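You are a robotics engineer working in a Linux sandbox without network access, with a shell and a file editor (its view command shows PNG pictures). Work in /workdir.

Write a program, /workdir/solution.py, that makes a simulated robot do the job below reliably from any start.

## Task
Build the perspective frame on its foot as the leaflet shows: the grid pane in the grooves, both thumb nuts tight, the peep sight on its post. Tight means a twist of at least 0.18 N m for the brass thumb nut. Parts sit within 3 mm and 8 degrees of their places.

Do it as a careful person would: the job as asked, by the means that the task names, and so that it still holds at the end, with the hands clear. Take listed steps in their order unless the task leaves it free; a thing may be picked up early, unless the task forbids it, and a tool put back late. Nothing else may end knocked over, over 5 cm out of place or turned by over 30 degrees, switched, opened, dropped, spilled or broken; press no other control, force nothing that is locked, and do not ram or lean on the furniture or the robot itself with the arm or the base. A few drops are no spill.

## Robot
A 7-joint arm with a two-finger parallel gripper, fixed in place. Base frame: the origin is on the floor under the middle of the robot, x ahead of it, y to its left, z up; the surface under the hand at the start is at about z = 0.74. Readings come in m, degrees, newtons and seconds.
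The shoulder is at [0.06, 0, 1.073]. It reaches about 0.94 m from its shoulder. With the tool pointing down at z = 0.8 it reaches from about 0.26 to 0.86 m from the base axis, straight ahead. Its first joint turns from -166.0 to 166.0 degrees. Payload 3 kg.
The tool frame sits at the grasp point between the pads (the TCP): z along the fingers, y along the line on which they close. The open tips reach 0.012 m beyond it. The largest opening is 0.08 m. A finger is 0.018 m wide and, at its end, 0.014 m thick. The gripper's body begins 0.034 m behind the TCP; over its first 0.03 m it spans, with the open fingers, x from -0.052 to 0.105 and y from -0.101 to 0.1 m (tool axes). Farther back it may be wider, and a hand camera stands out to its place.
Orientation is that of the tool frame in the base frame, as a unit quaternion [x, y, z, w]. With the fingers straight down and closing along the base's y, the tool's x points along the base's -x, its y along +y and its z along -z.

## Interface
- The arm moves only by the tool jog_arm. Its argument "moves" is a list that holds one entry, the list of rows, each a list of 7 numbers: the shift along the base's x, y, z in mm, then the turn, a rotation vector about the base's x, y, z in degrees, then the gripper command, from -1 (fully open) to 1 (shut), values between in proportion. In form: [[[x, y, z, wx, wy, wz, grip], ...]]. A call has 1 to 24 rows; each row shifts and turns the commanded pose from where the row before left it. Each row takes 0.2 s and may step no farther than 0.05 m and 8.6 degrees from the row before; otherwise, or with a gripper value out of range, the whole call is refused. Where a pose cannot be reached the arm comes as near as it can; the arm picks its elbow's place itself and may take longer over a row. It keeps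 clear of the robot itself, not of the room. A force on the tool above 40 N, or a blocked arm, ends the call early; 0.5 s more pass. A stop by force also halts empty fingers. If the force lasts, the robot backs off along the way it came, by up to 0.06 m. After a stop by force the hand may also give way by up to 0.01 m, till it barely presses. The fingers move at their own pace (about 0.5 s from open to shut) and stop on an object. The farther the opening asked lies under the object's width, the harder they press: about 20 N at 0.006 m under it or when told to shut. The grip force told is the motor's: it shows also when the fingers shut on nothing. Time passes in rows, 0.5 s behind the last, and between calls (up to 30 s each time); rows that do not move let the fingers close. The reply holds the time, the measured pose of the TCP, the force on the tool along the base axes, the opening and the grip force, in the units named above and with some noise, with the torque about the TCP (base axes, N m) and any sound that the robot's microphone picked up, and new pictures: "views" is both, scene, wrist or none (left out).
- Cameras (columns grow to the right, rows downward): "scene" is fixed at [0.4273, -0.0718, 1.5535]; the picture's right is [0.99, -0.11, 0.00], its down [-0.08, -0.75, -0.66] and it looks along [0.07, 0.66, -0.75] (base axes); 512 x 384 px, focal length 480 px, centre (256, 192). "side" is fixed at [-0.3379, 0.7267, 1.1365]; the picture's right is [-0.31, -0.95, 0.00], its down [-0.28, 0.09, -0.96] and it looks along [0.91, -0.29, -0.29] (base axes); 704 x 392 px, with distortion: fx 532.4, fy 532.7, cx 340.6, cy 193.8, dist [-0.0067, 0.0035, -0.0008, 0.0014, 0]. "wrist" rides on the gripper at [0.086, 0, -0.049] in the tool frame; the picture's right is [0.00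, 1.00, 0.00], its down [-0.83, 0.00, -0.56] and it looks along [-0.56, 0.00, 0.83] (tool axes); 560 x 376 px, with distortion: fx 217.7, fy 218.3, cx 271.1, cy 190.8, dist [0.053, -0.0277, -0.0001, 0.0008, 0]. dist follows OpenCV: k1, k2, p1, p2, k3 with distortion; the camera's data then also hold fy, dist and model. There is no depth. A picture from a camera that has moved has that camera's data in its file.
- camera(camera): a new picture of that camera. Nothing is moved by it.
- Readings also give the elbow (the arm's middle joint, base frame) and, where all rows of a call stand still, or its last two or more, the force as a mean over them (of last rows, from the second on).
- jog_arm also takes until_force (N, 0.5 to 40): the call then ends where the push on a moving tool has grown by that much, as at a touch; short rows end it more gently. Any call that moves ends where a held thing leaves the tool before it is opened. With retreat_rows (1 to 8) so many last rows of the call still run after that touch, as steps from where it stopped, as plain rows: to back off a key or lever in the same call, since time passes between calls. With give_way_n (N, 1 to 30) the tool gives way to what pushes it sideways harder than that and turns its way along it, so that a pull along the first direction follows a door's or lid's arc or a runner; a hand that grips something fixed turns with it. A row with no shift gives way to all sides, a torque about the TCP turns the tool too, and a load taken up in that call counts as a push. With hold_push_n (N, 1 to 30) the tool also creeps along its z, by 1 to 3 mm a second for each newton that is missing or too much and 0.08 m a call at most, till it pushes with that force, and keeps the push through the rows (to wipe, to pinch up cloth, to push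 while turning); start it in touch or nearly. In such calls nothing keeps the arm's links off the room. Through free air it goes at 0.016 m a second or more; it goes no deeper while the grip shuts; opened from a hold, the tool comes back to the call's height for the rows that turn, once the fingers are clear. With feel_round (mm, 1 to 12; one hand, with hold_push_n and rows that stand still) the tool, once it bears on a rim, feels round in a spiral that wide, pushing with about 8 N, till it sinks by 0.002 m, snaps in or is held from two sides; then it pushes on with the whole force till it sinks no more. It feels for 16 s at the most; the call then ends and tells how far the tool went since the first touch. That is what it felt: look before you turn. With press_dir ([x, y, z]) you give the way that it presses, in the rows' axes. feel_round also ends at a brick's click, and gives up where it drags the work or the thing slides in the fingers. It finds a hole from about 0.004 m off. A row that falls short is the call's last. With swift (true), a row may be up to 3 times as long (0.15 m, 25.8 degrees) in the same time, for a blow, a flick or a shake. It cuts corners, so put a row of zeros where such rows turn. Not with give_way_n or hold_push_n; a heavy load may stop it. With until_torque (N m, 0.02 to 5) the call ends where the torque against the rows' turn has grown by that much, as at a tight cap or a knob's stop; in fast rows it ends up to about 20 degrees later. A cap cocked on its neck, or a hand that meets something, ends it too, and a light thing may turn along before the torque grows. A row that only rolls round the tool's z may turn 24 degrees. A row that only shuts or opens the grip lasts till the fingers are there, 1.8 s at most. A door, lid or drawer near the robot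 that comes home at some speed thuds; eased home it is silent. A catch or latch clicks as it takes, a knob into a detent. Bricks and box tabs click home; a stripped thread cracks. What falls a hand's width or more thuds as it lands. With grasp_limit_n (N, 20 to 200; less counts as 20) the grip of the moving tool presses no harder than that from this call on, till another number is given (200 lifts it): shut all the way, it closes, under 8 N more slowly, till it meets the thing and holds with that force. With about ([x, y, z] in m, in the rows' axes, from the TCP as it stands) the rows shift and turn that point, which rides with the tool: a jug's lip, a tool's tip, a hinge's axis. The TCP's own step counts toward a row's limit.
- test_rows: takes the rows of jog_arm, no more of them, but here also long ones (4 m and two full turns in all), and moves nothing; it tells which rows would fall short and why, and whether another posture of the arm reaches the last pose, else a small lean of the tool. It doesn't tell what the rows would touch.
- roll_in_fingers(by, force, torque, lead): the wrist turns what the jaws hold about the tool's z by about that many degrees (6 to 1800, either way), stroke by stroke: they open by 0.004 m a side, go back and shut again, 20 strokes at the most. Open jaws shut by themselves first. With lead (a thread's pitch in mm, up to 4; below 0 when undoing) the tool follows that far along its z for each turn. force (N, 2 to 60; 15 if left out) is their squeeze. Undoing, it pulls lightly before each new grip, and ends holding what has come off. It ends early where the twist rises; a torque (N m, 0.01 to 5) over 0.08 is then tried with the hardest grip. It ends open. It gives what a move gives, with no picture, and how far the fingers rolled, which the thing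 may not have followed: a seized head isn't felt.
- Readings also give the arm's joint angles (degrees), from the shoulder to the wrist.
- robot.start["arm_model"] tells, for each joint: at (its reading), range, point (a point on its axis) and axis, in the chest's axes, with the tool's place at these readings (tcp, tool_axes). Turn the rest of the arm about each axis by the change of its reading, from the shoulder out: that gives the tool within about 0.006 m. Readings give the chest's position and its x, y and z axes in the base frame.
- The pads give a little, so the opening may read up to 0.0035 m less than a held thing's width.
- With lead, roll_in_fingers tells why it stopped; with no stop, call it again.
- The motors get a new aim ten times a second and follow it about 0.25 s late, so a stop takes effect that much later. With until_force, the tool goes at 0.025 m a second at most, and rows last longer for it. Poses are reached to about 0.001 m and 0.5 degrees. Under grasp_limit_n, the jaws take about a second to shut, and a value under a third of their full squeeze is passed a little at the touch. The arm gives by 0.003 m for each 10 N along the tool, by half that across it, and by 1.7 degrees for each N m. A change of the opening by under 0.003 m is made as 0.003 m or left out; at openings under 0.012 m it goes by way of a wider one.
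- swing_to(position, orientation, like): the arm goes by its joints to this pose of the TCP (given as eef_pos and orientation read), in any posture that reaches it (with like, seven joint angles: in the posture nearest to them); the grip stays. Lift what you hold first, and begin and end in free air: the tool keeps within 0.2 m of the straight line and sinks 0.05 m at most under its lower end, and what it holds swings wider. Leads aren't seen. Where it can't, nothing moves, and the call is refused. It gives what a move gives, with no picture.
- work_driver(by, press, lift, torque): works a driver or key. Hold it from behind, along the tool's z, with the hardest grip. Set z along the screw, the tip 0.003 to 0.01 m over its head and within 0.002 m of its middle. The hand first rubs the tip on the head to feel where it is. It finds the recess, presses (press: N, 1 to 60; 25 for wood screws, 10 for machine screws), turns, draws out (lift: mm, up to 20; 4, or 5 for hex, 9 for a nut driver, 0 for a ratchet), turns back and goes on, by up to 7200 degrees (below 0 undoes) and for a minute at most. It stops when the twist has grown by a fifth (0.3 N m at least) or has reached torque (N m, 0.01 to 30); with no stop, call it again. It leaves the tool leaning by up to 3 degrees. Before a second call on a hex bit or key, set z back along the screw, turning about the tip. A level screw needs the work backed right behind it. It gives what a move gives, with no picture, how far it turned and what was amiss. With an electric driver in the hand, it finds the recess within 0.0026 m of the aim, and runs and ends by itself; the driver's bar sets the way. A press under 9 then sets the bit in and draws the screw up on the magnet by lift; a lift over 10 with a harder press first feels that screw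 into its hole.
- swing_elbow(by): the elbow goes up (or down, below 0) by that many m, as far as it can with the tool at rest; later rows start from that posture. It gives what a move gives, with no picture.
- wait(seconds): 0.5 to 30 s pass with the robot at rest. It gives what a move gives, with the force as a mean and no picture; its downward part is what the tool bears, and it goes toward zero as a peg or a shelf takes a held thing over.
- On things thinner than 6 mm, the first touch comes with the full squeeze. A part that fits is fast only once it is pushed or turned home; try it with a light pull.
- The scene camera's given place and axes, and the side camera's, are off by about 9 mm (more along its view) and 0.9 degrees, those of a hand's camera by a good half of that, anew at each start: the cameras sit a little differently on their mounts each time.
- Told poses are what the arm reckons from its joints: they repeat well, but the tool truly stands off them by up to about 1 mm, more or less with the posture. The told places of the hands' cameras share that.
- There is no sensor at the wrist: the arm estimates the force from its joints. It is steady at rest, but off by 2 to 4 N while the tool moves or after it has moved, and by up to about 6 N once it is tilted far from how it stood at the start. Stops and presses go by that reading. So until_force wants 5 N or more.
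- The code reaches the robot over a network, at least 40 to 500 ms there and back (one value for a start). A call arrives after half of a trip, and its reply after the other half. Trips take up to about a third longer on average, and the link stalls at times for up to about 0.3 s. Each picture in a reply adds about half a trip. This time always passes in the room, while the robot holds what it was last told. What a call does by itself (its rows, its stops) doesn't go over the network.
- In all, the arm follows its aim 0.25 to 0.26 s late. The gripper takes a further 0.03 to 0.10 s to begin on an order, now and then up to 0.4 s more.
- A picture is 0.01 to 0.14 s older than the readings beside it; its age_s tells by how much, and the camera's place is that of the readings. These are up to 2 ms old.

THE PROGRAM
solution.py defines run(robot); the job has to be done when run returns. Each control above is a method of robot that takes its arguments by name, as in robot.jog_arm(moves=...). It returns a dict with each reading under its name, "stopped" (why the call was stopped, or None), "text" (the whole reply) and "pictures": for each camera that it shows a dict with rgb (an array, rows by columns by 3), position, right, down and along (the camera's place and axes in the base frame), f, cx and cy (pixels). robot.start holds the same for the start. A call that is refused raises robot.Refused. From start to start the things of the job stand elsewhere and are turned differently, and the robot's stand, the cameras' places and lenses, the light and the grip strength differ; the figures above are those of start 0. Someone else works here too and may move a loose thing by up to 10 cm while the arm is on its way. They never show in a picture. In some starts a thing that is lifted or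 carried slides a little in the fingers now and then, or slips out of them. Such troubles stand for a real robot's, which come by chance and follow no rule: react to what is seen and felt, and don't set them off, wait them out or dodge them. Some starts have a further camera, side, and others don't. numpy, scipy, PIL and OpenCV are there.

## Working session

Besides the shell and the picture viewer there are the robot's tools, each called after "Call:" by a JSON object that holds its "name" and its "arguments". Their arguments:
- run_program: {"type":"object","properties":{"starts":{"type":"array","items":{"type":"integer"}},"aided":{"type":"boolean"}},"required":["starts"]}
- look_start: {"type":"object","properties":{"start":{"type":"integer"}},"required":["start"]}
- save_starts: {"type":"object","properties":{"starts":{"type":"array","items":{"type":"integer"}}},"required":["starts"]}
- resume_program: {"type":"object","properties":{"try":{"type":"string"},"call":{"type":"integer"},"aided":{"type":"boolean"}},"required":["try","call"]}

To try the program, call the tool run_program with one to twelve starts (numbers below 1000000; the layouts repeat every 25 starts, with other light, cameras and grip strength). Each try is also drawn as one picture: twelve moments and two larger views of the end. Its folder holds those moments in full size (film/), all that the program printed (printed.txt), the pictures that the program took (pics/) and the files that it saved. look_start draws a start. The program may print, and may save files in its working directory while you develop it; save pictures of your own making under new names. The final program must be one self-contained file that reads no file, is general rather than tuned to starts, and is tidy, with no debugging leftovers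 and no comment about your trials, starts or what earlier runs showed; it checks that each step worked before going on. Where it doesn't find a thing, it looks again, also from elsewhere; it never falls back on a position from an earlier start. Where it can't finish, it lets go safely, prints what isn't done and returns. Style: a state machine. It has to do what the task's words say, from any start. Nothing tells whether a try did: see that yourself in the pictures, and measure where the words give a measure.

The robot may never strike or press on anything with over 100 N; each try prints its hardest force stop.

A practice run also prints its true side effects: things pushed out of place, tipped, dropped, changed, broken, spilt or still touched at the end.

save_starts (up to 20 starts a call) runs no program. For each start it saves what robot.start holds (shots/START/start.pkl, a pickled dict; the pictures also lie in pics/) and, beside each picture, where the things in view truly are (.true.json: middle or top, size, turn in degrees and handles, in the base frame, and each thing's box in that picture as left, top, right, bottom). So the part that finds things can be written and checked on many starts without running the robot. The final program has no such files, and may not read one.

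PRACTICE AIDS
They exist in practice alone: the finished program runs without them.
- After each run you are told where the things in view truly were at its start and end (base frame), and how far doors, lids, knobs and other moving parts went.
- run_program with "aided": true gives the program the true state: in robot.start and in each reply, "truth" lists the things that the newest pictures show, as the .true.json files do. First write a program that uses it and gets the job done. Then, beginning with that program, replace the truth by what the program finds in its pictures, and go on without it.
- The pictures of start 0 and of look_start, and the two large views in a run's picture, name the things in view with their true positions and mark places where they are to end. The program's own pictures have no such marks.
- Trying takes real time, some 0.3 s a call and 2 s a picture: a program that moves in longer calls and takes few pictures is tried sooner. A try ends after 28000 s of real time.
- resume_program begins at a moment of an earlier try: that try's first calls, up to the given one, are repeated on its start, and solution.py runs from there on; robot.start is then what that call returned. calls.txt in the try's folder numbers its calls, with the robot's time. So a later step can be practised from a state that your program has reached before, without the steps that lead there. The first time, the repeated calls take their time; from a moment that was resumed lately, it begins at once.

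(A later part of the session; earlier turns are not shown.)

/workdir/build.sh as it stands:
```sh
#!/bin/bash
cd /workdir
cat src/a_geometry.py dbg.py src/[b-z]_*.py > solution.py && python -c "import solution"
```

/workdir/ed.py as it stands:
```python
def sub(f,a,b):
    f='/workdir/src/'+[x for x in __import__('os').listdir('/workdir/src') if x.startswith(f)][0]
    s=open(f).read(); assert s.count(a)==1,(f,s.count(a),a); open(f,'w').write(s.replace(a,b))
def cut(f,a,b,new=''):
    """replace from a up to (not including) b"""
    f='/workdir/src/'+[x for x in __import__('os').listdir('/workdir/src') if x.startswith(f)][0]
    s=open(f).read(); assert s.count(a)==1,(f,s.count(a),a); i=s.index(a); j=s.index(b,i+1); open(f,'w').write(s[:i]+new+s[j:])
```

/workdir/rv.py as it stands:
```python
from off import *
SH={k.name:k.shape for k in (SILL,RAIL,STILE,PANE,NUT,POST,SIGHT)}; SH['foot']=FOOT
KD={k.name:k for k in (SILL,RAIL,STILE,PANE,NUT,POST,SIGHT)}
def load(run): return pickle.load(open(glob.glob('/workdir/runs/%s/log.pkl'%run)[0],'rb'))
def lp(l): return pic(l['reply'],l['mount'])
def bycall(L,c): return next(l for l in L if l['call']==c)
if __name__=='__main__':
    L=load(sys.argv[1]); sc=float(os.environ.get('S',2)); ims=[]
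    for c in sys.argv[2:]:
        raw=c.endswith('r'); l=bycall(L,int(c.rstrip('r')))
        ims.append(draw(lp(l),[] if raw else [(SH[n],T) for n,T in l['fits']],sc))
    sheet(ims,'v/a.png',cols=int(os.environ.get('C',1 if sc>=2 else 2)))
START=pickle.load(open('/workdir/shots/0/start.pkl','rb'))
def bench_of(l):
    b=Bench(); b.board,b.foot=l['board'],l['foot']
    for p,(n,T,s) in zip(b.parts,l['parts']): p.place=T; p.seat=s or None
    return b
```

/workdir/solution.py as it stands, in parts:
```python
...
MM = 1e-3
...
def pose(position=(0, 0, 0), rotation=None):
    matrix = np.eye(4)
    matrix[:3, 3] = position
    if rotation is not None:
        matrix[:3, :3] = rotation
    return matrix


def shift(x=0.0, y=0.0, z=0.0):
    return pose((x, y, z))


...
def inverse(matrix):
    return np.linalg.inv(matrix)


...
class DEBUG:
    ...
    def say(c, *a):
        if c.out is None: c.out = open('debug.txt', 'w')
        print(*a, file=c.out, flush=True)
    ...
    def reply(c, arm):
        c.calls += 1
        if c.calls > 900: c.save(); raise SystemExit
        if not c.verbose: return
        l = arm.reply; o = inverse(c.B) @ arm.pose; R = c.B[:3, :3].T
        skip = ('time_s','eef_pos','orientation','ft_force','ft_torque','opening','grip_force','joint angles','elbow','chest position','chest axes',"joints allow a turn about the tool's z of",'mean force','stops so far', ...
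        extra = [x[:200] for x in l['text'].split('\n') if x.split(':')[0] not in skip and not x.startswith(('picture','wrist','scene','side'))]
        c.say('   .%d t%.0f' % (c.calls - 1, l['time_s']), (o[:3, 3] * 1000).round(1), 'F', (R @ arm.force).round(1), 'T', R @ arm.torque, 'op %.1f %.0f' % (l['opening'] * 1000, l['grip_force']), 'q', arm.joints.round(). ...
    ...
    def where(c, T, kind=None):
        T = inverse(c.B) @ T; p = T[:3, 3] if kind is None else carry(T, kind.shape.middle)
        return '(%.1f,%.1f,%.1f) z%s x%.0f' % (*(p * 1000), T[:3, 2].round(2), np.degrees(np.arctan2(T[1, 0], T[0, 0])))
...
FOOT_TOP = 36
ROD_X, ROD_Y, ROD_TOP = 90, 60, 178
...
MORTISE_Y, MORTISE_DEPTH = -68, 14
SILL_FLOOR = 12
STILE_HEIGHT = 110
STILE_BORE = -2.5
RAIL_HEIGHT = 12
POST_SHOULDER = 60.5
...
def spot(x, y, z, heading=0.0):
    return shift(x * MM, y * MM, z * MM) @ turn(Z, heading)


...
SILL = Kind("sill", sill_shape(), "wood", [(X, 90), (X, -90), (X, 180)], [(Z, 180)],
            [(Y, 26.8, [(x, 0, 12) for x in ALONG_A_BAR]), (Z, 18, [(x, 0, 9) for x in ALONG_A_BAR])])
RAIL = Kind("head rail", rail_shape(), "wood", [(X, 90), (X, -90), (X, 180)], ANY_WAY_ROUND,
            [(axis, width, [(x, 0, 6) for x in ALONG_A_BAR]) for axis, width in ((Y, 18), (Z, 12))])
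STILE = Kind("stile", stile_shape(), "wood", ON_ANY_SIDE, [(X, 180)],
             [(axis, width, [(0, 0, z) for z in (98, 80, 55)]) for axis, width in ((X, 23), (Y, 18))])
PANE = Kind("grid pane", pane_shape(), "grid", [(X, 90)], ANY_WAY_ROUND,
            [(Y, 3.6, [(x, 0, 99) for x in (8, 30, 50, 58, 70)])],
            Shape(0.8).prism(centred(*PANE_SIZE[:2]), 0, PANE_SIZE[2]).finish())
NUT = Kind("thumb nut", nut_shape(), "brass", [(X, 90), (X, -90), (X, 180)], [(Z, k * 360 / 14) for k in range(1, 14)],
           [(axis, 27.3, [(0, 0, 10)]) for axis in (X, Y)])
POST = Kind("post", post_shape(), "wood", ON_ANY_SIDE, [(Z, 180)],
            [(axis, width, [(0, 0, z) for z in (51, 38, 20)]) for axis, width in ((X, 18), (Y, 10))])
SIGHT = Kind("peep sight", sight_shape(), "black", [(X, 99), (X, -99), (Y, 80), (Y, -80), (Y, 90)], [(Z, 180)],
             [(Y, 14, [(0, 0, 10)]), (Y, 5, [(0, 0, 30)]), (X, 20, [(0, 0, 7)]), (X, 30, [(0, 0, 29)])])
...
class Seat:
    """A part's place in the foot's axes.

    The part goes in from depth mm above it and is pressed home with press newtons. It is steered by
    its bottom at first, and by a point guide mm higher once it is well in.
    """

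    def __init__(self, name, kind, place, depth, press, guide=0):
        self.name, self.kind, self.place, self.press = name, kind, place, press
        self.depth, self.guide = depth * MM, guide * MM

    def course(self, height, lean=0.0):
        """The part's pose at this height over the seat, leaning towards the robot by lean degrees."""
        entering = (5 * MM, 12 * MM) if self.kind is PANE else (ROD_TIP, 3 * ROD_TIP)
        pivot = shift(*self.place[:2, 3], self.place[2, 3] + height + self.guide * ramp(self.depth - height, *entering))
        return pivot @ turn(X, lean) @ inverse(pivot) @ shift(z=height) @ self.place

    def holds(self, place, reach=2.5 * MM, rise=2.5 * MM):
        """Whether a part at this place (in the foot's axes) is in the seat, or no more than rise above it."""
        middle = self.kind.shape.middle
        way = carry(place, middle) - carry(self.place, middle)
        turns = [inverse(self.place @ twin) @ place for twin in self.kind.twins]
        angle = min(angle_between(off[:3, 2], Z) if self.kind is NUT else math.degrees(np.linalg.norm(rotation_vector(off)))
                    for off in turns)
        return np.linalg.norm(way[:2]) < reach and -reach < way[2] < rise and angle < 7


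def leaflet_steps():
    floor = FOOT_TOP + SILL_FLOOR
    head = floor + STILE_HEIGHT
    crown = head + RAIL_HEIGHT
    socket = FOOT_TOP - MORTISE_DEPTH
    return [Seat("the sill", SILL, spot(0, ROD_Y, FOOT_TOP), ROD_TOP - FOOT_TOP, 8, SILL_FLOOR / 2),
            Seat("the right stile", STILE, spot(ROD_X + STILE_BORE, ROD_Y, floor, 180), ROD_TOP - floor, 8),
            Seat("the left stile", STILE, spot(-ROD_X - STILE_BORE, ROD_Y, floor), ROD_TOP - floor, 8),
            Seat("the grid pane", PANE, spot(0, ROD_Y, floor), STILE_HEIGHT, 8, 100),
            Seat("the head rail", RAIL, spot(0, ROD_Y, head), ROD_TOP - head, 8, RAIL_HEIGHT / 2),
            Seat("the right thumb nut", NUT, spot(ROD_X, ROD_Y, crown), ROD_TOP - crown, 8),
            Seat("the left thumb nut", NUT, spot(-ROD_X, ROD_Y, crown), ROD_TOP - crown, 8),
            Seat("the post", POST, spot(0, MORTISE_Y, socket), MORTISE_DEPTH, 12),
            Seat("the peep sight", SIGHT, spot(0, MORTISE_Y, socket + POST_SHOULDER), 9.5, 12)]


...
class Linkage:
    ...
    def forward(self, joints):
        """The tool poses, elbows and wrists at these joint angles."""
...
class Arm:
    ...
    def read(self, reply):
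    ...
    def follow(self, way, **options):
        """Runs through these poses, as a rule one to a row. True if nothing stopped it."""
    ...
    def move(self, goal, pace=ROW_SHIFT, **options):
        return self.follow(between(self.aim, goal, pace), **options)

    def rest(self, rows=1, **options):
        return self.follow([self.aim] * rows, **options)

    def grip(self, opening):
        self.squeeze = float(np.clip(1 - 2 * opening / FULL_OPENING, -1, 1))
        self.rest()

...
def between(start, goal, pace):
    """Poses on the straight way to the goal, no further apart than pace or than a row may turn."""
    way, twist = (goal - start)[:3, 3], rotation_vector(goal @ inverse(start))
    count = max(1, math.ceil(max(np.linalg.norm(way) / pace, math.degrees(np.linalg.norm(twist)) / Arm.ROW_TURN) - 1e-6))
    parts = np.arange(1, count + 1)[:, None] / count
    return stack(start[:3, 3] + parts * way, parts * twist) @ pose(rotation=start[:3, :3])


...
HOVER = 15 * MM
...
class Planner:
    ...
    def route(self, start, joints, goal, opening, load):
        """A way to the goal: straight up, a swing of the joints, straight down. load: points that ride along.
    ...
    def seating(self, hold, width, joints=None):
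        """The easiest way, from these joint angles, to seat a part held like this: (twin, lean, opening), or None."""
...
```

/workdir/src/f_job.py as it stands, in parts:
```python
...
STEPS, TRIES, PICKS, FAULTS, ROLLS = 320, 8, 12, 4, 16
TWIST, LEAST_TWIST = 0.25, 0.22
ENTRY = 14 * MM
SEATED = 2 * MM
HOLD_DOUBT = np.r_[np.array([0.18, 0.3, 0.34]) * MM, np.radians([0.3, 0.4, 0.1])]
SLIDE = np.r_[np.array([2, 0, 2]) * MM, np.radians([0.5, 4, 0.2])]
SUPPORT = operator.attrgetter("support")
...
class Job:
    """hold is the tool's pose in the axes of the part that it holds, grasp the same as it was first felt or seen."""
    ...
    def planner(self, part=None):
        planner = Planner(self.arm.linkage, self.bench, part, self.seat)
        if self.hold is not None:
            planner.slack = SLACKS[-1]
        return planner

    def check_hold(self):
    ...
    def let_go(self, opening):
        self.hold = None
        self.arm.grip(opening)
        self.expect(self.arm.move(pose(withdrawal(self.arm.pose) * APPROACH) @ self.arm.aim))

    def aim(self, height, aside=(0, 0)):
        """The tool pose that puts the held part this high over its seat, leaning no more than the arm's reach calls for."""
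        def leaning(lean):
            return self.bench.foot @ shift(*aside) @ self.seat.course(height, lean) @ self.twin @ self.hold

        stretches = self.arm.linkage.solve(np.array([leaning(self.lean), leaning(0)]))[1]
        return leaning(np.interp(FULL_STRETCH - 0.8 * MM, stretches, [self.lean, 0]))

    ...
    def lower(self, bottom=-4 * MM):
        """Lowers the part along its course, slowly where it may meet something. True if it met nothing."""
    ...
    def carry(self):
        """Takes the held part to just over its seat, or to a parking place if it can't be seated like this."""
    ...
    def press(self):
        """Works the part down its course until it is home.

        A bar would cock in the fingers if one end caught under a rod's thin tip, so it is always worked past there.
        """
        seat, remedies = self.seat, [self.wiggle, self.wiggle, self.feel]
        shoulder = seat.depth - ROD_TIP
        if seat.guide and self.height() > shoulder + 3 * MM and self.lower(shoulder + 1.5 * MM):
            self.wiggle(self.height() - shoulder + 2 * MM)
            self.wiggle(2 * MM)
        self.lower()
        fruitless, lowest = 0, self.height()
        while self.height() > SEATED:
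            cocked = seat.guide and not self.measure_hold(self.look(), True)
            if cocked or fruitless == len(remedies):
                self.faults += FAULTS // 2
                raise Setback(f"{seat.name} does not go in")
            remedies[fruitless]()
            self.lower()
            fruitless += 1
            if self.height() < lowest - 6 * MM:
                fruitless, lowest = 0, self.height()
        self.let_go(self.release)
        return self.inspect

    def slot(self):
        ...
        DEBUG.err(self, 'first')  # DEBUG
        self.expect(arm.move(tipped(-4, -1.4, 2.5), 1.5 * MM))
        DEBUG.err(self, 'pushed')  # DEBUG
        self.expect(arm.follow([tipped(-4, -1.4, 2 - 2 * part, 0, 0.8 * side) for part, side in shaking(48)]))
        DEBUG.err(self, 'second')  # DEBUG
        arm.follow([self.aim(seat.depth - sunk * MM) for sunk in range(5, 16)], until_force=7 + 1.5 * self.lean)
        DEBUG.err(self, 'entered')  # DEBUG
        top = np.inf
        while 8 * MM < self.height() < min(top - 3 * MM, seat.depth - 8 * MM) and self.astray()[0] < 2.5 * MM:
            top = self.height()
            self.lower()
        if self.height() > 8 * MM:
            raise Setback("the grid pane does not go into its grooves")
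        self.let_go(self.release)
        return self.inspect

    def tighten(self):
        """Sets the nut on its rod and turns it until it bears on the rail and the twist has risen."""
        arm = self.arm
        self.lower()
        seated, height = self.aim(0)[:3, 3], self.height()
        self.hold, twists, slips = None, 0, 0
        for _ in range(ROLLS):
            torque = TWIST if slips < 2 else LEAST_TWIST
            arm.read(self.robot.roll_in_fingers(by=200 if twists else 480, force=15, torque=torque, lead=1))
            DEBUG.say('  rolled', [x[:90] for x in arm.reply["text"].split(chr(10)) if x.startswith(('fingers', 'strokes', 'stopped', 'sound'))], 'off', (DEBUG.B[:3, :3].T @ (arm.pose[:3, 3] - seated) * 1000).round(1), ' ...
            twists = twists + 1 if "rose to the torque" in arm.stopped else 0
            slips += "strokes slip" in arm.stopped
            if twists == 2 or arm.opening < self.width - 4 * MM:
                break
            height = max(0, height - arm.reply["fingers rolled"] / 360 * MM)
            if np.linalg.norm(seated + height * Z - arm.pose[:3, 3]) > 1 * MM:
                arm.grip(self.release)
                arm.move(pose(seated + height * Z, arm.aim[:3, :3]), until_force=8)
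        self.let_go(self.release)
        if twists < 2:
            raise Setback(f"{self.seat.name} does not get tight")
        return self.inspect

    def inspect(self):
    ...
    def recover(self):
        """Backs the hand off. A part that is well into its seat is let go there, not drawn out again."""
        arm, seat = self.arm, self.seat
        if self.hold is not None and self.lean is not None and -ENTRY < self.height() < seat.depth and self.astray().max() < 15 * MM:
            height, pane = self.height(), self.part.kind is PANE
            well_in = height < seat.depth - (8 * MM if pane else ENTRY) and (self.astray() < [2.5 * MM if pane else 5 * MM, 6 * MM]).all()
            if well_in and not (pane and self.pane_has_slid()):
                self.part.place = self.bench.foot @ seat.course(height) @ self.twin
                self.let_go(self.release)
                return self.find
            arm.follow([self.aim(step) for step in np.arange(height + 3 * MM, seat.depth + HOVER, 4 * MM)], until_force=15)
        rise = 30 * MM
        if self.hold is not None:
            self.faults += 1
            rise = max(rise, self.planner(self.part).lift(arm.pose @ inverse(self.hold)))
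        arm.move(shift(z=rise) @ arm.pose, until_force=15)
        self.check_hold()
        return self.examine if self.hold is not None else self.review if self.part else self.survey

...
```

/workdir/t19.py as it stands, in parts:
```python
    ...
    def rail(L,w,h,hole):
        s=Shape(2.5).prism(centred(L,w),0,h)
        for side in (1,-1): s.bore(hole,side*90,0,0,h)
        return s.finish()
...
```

```bash
cd /workdir; sed -n '/== insert the post/,/== pick the peep/p' runs/034_start336/debug.txt | grep "^   \.3\(1[4-9]\|2[0-3]\|29\|3[0-7]\|6[89]\|7[0-2]\)" | cut -c1-130; grep -h -A8 "== press the post" runs/03[34]_*/debug.txt | grep "lowered\|wiggled" | cut -c1-100; grep -h -A2 "== carry the post" runs/03[34]_*/debug.txt | grep seating | awk '{print $NF}' | tr '\n' ' '
```

```text
   .314 t1098 [ -0.5 -68.4  83.4] F [-0.8  1.8  0.7] T [-0.08 -0.11  0.03] op 9.7 32 q [ 52  36   0 107  -1  38  98]  
   .315 t1100 [ -0.5 -68.5  71.1] F [0.1 1.  0.2] T [-0.08 -0.    0.19] op 9.7 32 q [ 52  37   0 106  -1  37  98] stopped in row 9
   .316 t1105 [ -0.3 -67.8  70.9] F [-1.2 -3.5  5.4] T [ 0.08 -0.07  0.05] op 9.7 32 q [ 52  37   0 106   0  37  98]  
   .317 t1107 [ -0.2 -68.1  71. ] F [-1.9 -1.9  0.1] T [ 0.07 -0.18  0.02] op 9.7 32 q [ 52  37   0 106   0  37  98] stopped in ro
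   .318 t1112 [ -0.3 -68.1  71. ] F [-2.5  1.3  2.2] T [-0.02 -0.06  0.02] op 9.7 32 q [ 52  37   0 106   0  37  98]  
   .319 t1114 [ -0.4 -68.2  71.1] F [-1.7  0.3  1.1] T [-0.08 -0.17  0.03] op 9.7 32 q [ 52  37   0 106  -1  37  98] stopped in ro
   .320 t1131 [ -0.1 -68.7  70.7] F [3.6 3.5 7.8] T [ 0.   -0.04  0.08] op 9.7 32 q [ 53  37   0 107   0  36  98]  ['the tool went
   .321 t1132 [ -0.5 -68.7  70.8] F [1.6 2.5 1.7] T [ 0.06 -0.06  0.11] op 9.7 32 q [ 53  37   0 107   0  36  98] stopped in row 3
   .322 t1134 [ -1.1 -71.3  89.4] F [ 0.5  2.3 -0.5] T [-0.19 -0.04 -0.06] op 9.7 32 q [ 53  34   0 107   0  38  98]  
   .323 t1136 [ -2.2 -73.5 119.3] F [ 0.8  0.4 -1.9] T [0.12 0.09 0.01] op 9.5 32 q [ 53  31   0 108   0  41  98]  
   .329 t1146 [ -0.5 -68.2  70.7] F [ 0.1 -0.1  0.8] T [ 0.1  -0.1   0.13] op 9.7 32 q [ 52  37   0 106   0  37  98] stopped in ro
   .330 t1151 [  0.  -67.9  70.6] F [-1.7 -0.7  6.9] T [-0.12 -0.18  0.13] op 9.5 32 q [ 52  37   0 106   0  37  98]  
   .331 t1152 [  0.1 -68.2  70.7] F [-1.8  0.8  0.8] T [-0.13 -0.23  0.1 ] op 9.7 32 q [ 52  37   0 106   0  37  98] stopped in ro
   .332 t1158 [ -0.3 -67.9  70.7] F [-0.4  2.3  2.4] T [-0.04 -0.06 -0.  ] op 9.7 32 q [ 53  37   0 106   0  37  98]  
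   .333 t1159 [ -0.2 -68.2  70.7] F [-0.6  1.1  1. ] T [-0.05 -0.12  0.02] op 9.7 32 q [ 53  37   0 106   0  37  98] stopped in ro
   .334 t1176 [ -0.4 -68.3  70.1] F [0.2 3.3 7.9] T [ 0.   -0.31  0.17] op 9.7 32 q [ 53  37  -1 106   0  36  99]  ['the tool went
   .335 t1178 [ -0.6 -68.2  70.3] F [-1.1  3.   2.1] T [-0.01 -0.24  0.05] op 9.7 32 q [ 53  37   0 106   0  37  98] stopped in ro
   .336 t1179 [ -1.7 -70.8  89.1] F [ 0.4  0.8 -1.1] T [-0.01  0.01  0.15] op 9.7 32 q [ 53  35   0 107   0  39  98]  
   .337 t1181 [ -3.2 -73.  118.9] F [-0.4 -0.  -0. ] T [ 0.04 -0.05  0.1 ] op 9.5 32 q [ 53  31   0 108   0  41  98]  
   .368 t1240 [ -0.6 -67.1  83. ] F [-0.2  0.5  0.2] T [ 0.04 -0.19  0.13] op 9.5 32 q [ 51  36   2 106  -2  38 -81]  
   .369 t1242 [ -0.6 -67.2  76.6] F [0.1 0.4 0.5] T [ 0.   -0.08  0.11] op 9.5 32 q [ 51  36   2 106  -2  37 -81] stopped in row 6
   .370 t1247 [ -0.9 -67.9  73.5] F [-1.8 -0.2  1.1] T [ 0.16 -0.19  0.03] op 9.5 32 q [ 50  37   2 106  -3  37 -81]  
   .371 t1249 [ -0.8 -68.1  64.2] F [0.4 1.8 0.7] T [-0.14 -0.06  0.07] op 9.7 32 q [ 50  38   2 106  -3  36 -80]  
   .372 t1250 [ -0.8 -67.9  63.3] F [-0.4 -0.3  6.4] T [-0.17 -0.17  0.07] op 9.7 32 q [ 50  38   2 106  -3  36 -80]  
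  lowered  [-0.29 0.23 0.00 | 0.18 -0.07 0.08] h -0.2 (-14.2) lean 0.1 t 769 F [1.9 1.5 1.4]  the fo
  lowered  [0.08 -0.04 0.00 | 0.20 0.29 -0.07] h -0.5 (-14.5) lean 0.2 t 759 F [ 0.4 -1.9  6.9] 
  lowered  [0.72 0.35 0.00 | -0.02 -0.14 0.02] h 11.7 (-2.3) lean 0.1 t 1172 F [ 0.8 -1.2  2. ]  the
  wiggled  [0.09 0.28 0.00 | -0.02 -0.14 0.02] h 9.2 (-4.8) lean 0.1 t 1177 F [-0.2 -1.2  0.5] 
  lowered  [0.71 0.49 0.00 | -0.02 -0.14 0.02] h -0.7 (-14.7) lean 0.1 t 1180 F [-0.9 -0.6  1.8]  th
  lowered  [0.35 -0.10 -0.00 | 0.08 -0.12 0.05] h -0.6 (-14.6) lean 0.2 t 832 F [-0.4 -2.1  5.7] 
  lowered  [0.49 0.17 -0.00 | -0.07 0.01 0.08] h -0.3 (-14.3) lean 0.1 t 819 F [-0.1 -2.6  7.6] 
  lowered  [-0.16 0.05 -0.00 | 0.01 0.12 0.10] h -0.9 (-14.9) lean 0.1 t 885 F [1.1 0.3 5.4] 
  lowered  [0.05 -0.26 0.00 | -0.00 -0.17 -0.02] h -0.7 (-14.7) lean 0.1 t 1031 F [ 0.2 -1.9  0.5]  
  lowered  [0.18 0.18 -0.00 | -0.00 0.03 -0.10] h -0.4 (-14.4) lean 0.0 t 932 F [ 0.9 -4.2  9.2] 
  lowered  [0.01 0.40 0.00 | -0.09 -0.15 -0.08] h -0.8 (-14.8) lean 0.1 t 1016 F [-0.4 -1.6  6.6] 
  lowered  [-0.58 0.25 0.00 | -0.14 0.03 -0.05] h -0.5 (-14.5) lean 0.0 t 774 F [-0.8 -3.3  7.5] 
  lowered  [-0.06 0.42 0.00 | -0.03 -0.05 0.04] h -0.6 (-14.6) lean 0.1 t 1208 F [ 0.2 -3.2  6.6] 
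  lowered  [-0.47 -0.14 0.00 | 0.03 0.02 0.02] h 7.1 (-6.9) lean 0.1 t 1100 F [0.1 1.  0.2]  the for
  wiggled  [-0.34 0.57 0.00 | 0.03 0.02 0.02] h 6.9 (-7.1) lean 0.1 t 1105 F [-1.2 -3.5  5.4] 
  lowered  [-0.38 0.30 0.00 | 0.04 0.28 0.06] h 7.0 (-7.0) lean 0.1 t 1107 F [-1.9 -1.9  0.1]  the f
  wiggled  [-0.34 0.28 0.00 | 0.03 0.02 0.17] h 7.0 (-7.0) lean 0.1 t 1112 F [-2.5  1.3  2.2] 
  lowered  [-0.25 0.16 0.00 | 0.19 0.06 -0.05] h 6.7 (-7.3) lean 0.1 t 1146 F [ 0.1 -0.1  0.8]  the 
  wiggled  [0.16 0.48 0.00 | 0.15 0.16 -0.05] h 6.6 (-7.4) lean 0.1 t 1151 F [-1.7 -0.7  6.9] 
  lowered  [0.34 0.09 0.00 | 0.09 0.01 -0.05] h 6.7 (-7.3) lean 0.1 t 1152 F [-1.8  0.8  0.8]  the f
  wiggled  [-0.08 0.36 0.00 | 0.09 0.01 -0.05] h 6.7 (-7.3) lean 0.1 t 1158 F [-0.4  2.3  2.4] 
  lowered  [0.07 0.49 0.00 | -0.06 -0.15 0.27] h 12.7 (-1.3) lean 0.0 t 1242 F [0.1 0.4 0.5]  the fo
  wiggled  [-0.21 -0.22 0.00 | -0.06 -0.15 0.27] h 9.6 (-4.4) lean 0.0 t 1247 F [-1.8 -0.2  1.1] 
  lowered  [-0.15 -0.14 0.00 | -0.06 -0.15 0.27] h -0.6 (-14.6) lean 0.0 t 1250 F [-0.4 -0.3  6.4] 
  lowered  [0.10 0.38 0.00 | -0.02 -0.07 0.27] h -0.8 (-14.8) lean 0.1 t 778 F [ 0.  -1.4  8.2] 
  lowered  [-0.15 -0.29 0.00 | -0.10 -0.00 -0.02] h 0.0 (-14.0) lean 0.1 t 1347 F [ 0.3 -0.7  3.6]  
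  lowered  [-0.13 0.24 0.00 | -0.03 -0.15 0.01] h -0.3 (-14.3) lean 0.0 t 926 F [-0.7 -1.8  6.2] 
  lowered  [-0.44 0.47 -0.00 | -0.09 0.18 0.01] h 12.4 (-1.6) lean 0.2 t 889 F [-0.1 -1.3  0.3]  the
  wiggled  [-0.16 0.18 -0.00 | -0.09 0.18 0.01] h 9.0 (-5.0) lean 0.2 t 894 F [-0.8 -1.6 -0.4] 
  lowered  [-0.60 0.01 -0.00 | -0.09 0.18 0.01] h -0.4 (-14.4) lean 0.2 t 897 F [-0.4  0.1  1.2]  th
  lowered  [-0.06 0.44 0.00 | 0.00 0.08 0.00] h -1.1 (-15.1) lean 0.2 t 819 F [ 0.2 -2.9  7.1] 
  lowered  [0.14 0.27 0.00 | 0.08 0.13 0.13] h 0.1 (-13.9) lean 0.1 t 790 F [ 0.9 -1.1 -0.1]  the fo
  lowered  [0.20 -0.01 0.00 | -0.00 -0.08 0.22] h -0.7 (-14.7) lean 0.1 t 908 F [-0.6 -1.3  8.2] 
  lowered  [0.38 0.13 -0.00 | 0.24 0.05 0.04] h -1.4 (-15.4) lean 0.0 t 1121 F [-0.1 -1.1  6.3] 
  lowered  [0.39 0.24 0.00 | 0.09 0.10 -0.02] h 6.5 (-7.5) lean 0.0 t 762 F [1.4 1.3 0.3]  the force
  wiggled  [0.28 0.30 -0.00 | -0.02 0.05 -0.02] h 3.9 (-10.1) lean 0.0 t 767 F [2.  0.9 0.7] 
  lowered  [0.34 0.37 -0.00 | -0.02 0.05 -0.02] h -0.6 (-14.6) lean 0.0 t 770 F [ 1.3 -0.7  8.4] 
x-180 x-180 x-0 x180 x180 x180 x-0 x-0 x0 x-0 x-180 x180 x180 x-0 x180 x180 x-0 x-180 x-0 x0 x-180 x-0 x180 
```

```bash
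cd /workdir; S=2 python rv.py 034_start336 313 367 2>&1 | tail -1
```

```text
(no output)
```

View /workdir/v/a.png

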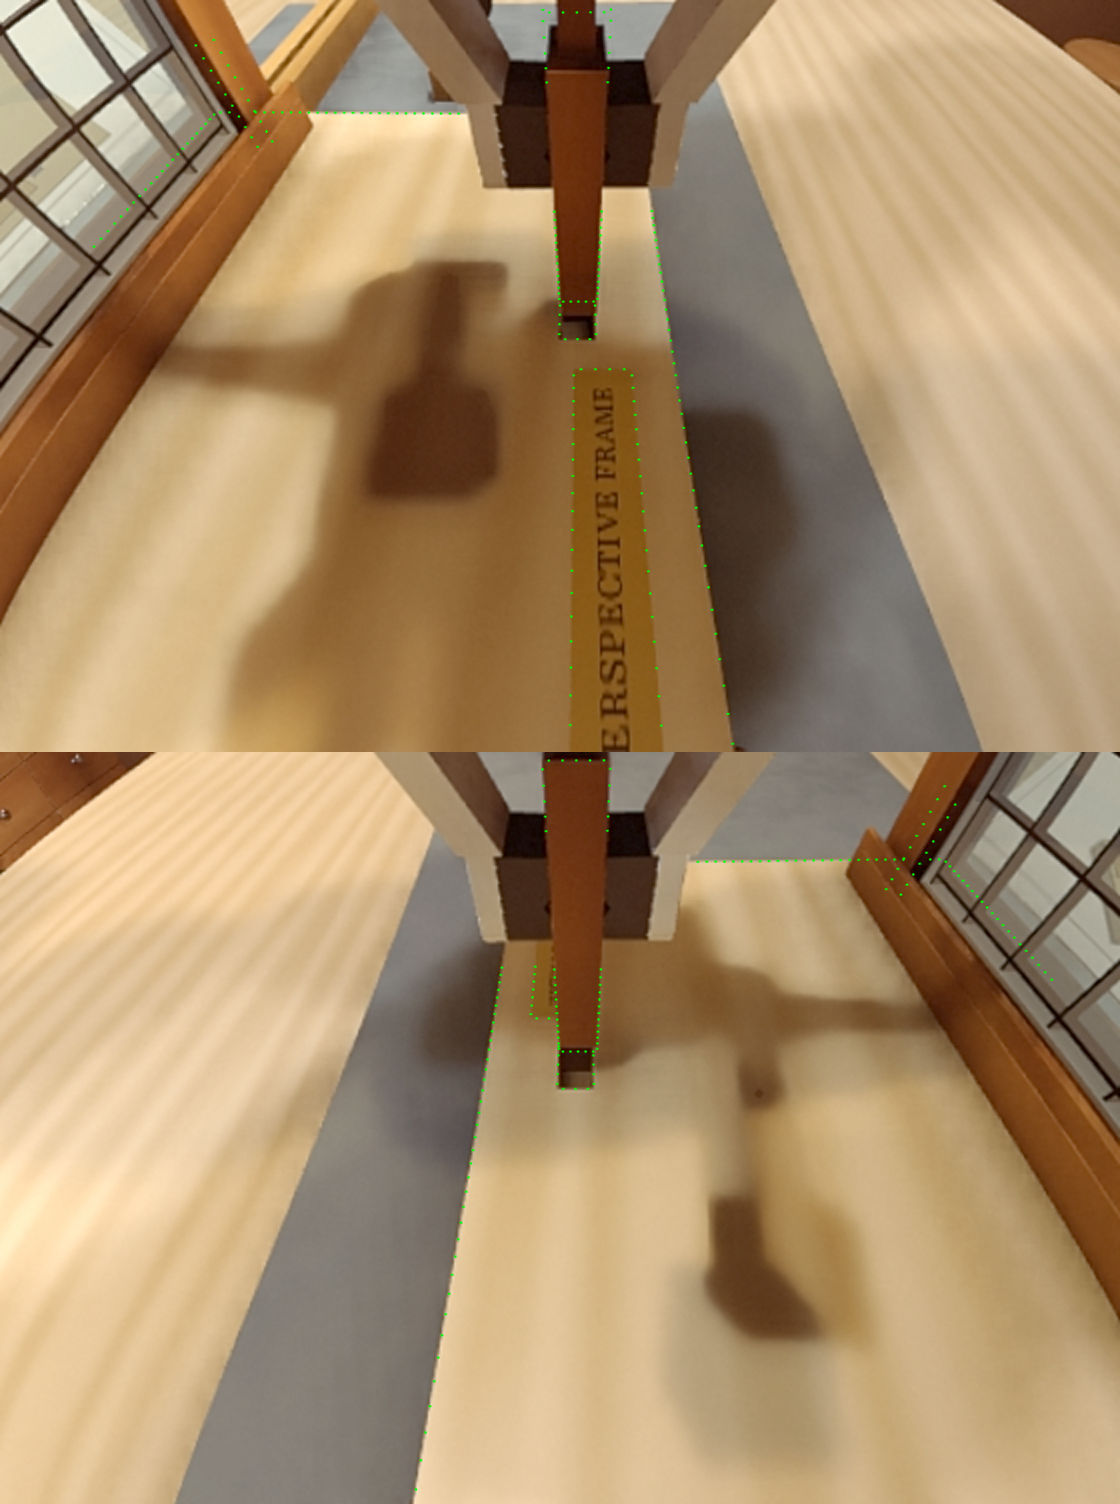

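```bash
cd /workdir; cat > fix3.py <<'EOF'
from ed import *
sub('b_', '''    The part goes in from depth mm above it and is pressed home with press newtons. It is steered by
    its bottom at first, and by a point guide mm higher once it is well in.
    """

    def __init__(self, name, kind, place, depth, press, guide=0):
        self.name, self.kind, self.place, self.press = name, kind, place, press
        self.depth, self.guide = depth * MM, guide * MM
''', '''    The part goes in from depth mm above it, is safe to let go after entry mm, and is pressed home with press
    newtons. It is steered by its bottom at first, and by a point guide mm higher once it is well in.
    """

    def __init__(self, name, kind, place, depth, entry=14, press=8, guide=0):
        self.name, self.kind, self.place, self.press = name, kind, place, press
        self.depth, self.entry, self.guide = depth * MM, entry * MM, guide * MM
''')
cut('b_', '    return [Seat("the sill"', '\n\n# ---', '''    return [Seat("the sill", SILL, spot(0, ROD_Y, FOOT_TOP), ROD_TOP - FOOT_TOP, guide=SILL_FLOOR / 2),
            Seat("the right stile", STILE, spot(ROD_X + STILE_BORE, ROD_Y, floor, 180), ROD_TOP - floor),
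            Seat("the left stile", STILE, spot(-ROD_X - STILE_BORE, ROD_Y, floor), ROD_TOP - floor),
            Seat("the grid pane", PANE, spot(0, ROD_Y, floor), STILE_HEIGHT, entry=8, guide=100),
            Seat("the head rail", RAIL, spot(0, ROD_Y, head), ROD_TOP - head, guide=RAIL_HEIGHT / 2),
            Seat("the right thumb nut", NUT, spot(ROD_X, ROD_Y, crown), ROD_TOP - crown),
            Seat("the left thumb nut", NUT, spot(-ROD_X, ROD_Y, crown), ROD_TOP - crown),
            Seat("the post", POST, spot(0, MORTISE_Y, socket), MORTISE_DEPTH, entry=5, press=12),
            Seat("the peep sight", SIGHT, spot(0, MORTISE_Y, socket + POST_SHOULDER), 9.5, entry=4, press=12)]
''')
sub('f_', "height < seat.depth - (8 * MM if pane else ENTRY) and", "height < seat.depth - seat.entry and")
sub('f_', "min(top - 3 * MM, seat.depth - 8 * MM)", "min(top - 3 * MM, seat.depth - seat.entry)")
sub('f_', "SEATED = 2 * MM\n", "SEATED = 2 * MM\nNUT_GRIP = 16.5 * MM\n")
cut('f_', '        """Sets the nut on its rod', "        self.let_go(self.release)\n        if twists < 2", '''        """Sets the nut on its rod and turns it until it bears on the rail and the twist has risen.

        Once the nut is on its thread, the fingers take it as deep as they can without sweeping over the rail.
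        """
        arm = self.arm
        self.lower()
        height = self.height()
        self.hold = pose(NUT_GRIP * Z, self.hold[:3, :3])
        seated, self.hold, twists, slips = self.aim(0)[:3, 3], None, 0, 0
        for number in range(ROLLS):
            if (number or height < 5 * MM) and np.linalg.norm(seated + height * Z - arm.pose[:3, 3]) > 1 * MM:
                arm.grip(self.release)
                arm.move(pose(seated + height * Z, arm.aim[:3, :3]), until_force=8)
            torque = TWIST if slips < 2 else LEAST_TWIST
            arm.read(self.robot.roll_in_fingers(by=200 if twists else 480, force=15, torque=torque, lead=1))
            DEBUG.say('  rolled', [x[:90] for x in arm.reply["text"].split(chr(10)) if x.startswith(('fingers', 'strokes', 'stopped', 'sound'))], 'off', (DEBUG.B[:3, :3].T @ (arm.pose[:3, 3] - seated) * 1000).round(1), 'op %.1f' % (arm.opening * 1000))  # DEBUG
            twists = twists + 1 if "rose to the torque" in arm.stopped else 0
            slips += "strokes slip" in arm.stopped
            if twists == 2 or arm.opening < self.width - 4 * MM:
                break
            height = max(0, height - arm.reply["fingers rolled"] / 360 * MM)
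''')
EOF
python fix3.py; sed -n '/def tighten/,/def inspect/p' src/f_job.py | grep -v DEBUG
cat > harness.py <<'EOF'


# practice only: lets the pane fall once on its way
_examine = Job.examine
def examine(self):
    nxt = _examine(self)
    if self.part.kind is not PANE or getattr(DEBUG, 'dropped', False): return nxt
    DEBUG.dropped = True
    rng = np.random.default_rng(int(self.robot.start['pictures']['scene']['rgb'][::7, ::7].sum()) + SEED)
    arm = self.arm; u = rng.random()
    if u < 0.3: arm.move(shift(z=-rng.uniform(0, 0.025)) @ arm.aim); goal = shift(z=0.02) @ arm.aim
    else:
        self.twin, self.lean, self.release = self.planner(self.part).seating(self.hold, self.width, arm.joints) or (np.eye(4), 0, 0.014)
        end = self.aim(self.seat.depth + HOVER)
        load = carry(inverse(self.hold), PANE.skin)
        top, over, a, b = self.planner().route(arm.aim, arm.joints, end, 0.004, load)
        way = [*between(arm.aim, top, 0.03), *arm.linkage.forward(np.linspace(a, b, 10))[0][1:], *between(over, end, 0.03)]
        k = rng.integers(1, len(way)); arm.follow(way[:k]); goal = way[k]
    arm.squeeze = 0.75; arm.move(goal); arm.rest(3); arm.grip(0)
    DEBUG.say('DROPPED at', DEBUG.where(arm.pose @ inverse(self.hold), PANE))
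    self.check_hold()
    return nxt
Job.examine = examine
EOF
./build.sh; (cat harness.py; cat <<'EOF'
SEED = 0
_review = Job.review
def review(self):
    try: return _review(self)
    finally:
        if getattr(DEBUG, 'dropped', False):
            DEBUG.stop = lambda job, state: True
Job.review = review
EOF
) >> solution.py; python -c "import solution"
```

```text
    def tighten(self):
        """Sets the nut on its rod and turns it until it bears on the rail and the twist has risen.

        Once the nut is on its thread, the fingers take it as deep as they can without sweeping over the rail.
        """
        arm = self.arm
        self.lower()
        height = self.height()
        self.hold = pose(NUT_GRIP * Z, self.hold[:3, :3])
        seated, self.hold, twists, slips = self.aim(0)[:3, 3], None, 0, 0
        for number in range(ROLLS):
            if (number or height < 5 * MM) and np.linalg.norm(seated + height * Z - arm.pose[:3, 3]) > 1 * MM:
                arm.grip(self.release)
                arm.move(pose(seated + height * Z, arm.aim[:3, :3]), until_force=8)
            torque = TWIST if slips < 2 else LEAST_TWIST
            arm.read(self.robot.roll_in_fingers(by=200 if twists else 480, force=15, torque=torque, lead=1))
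            twists = twists + 1 if "rose to the torque" in arm.stopped else 0
            slips += "strokes slip" in arm.stopped
            if twists == 2 or arm.opening < self.width - 4 * MM:
                break
            height = max(0, height - arm.reply["fingers rolled"] / 360 * MM)
        self.let_go(self.release)
        if twists < 2:
            raise Setback(f"{self.seat.name} does not get tight")
        return self.inspect

    def inspect(self):
```

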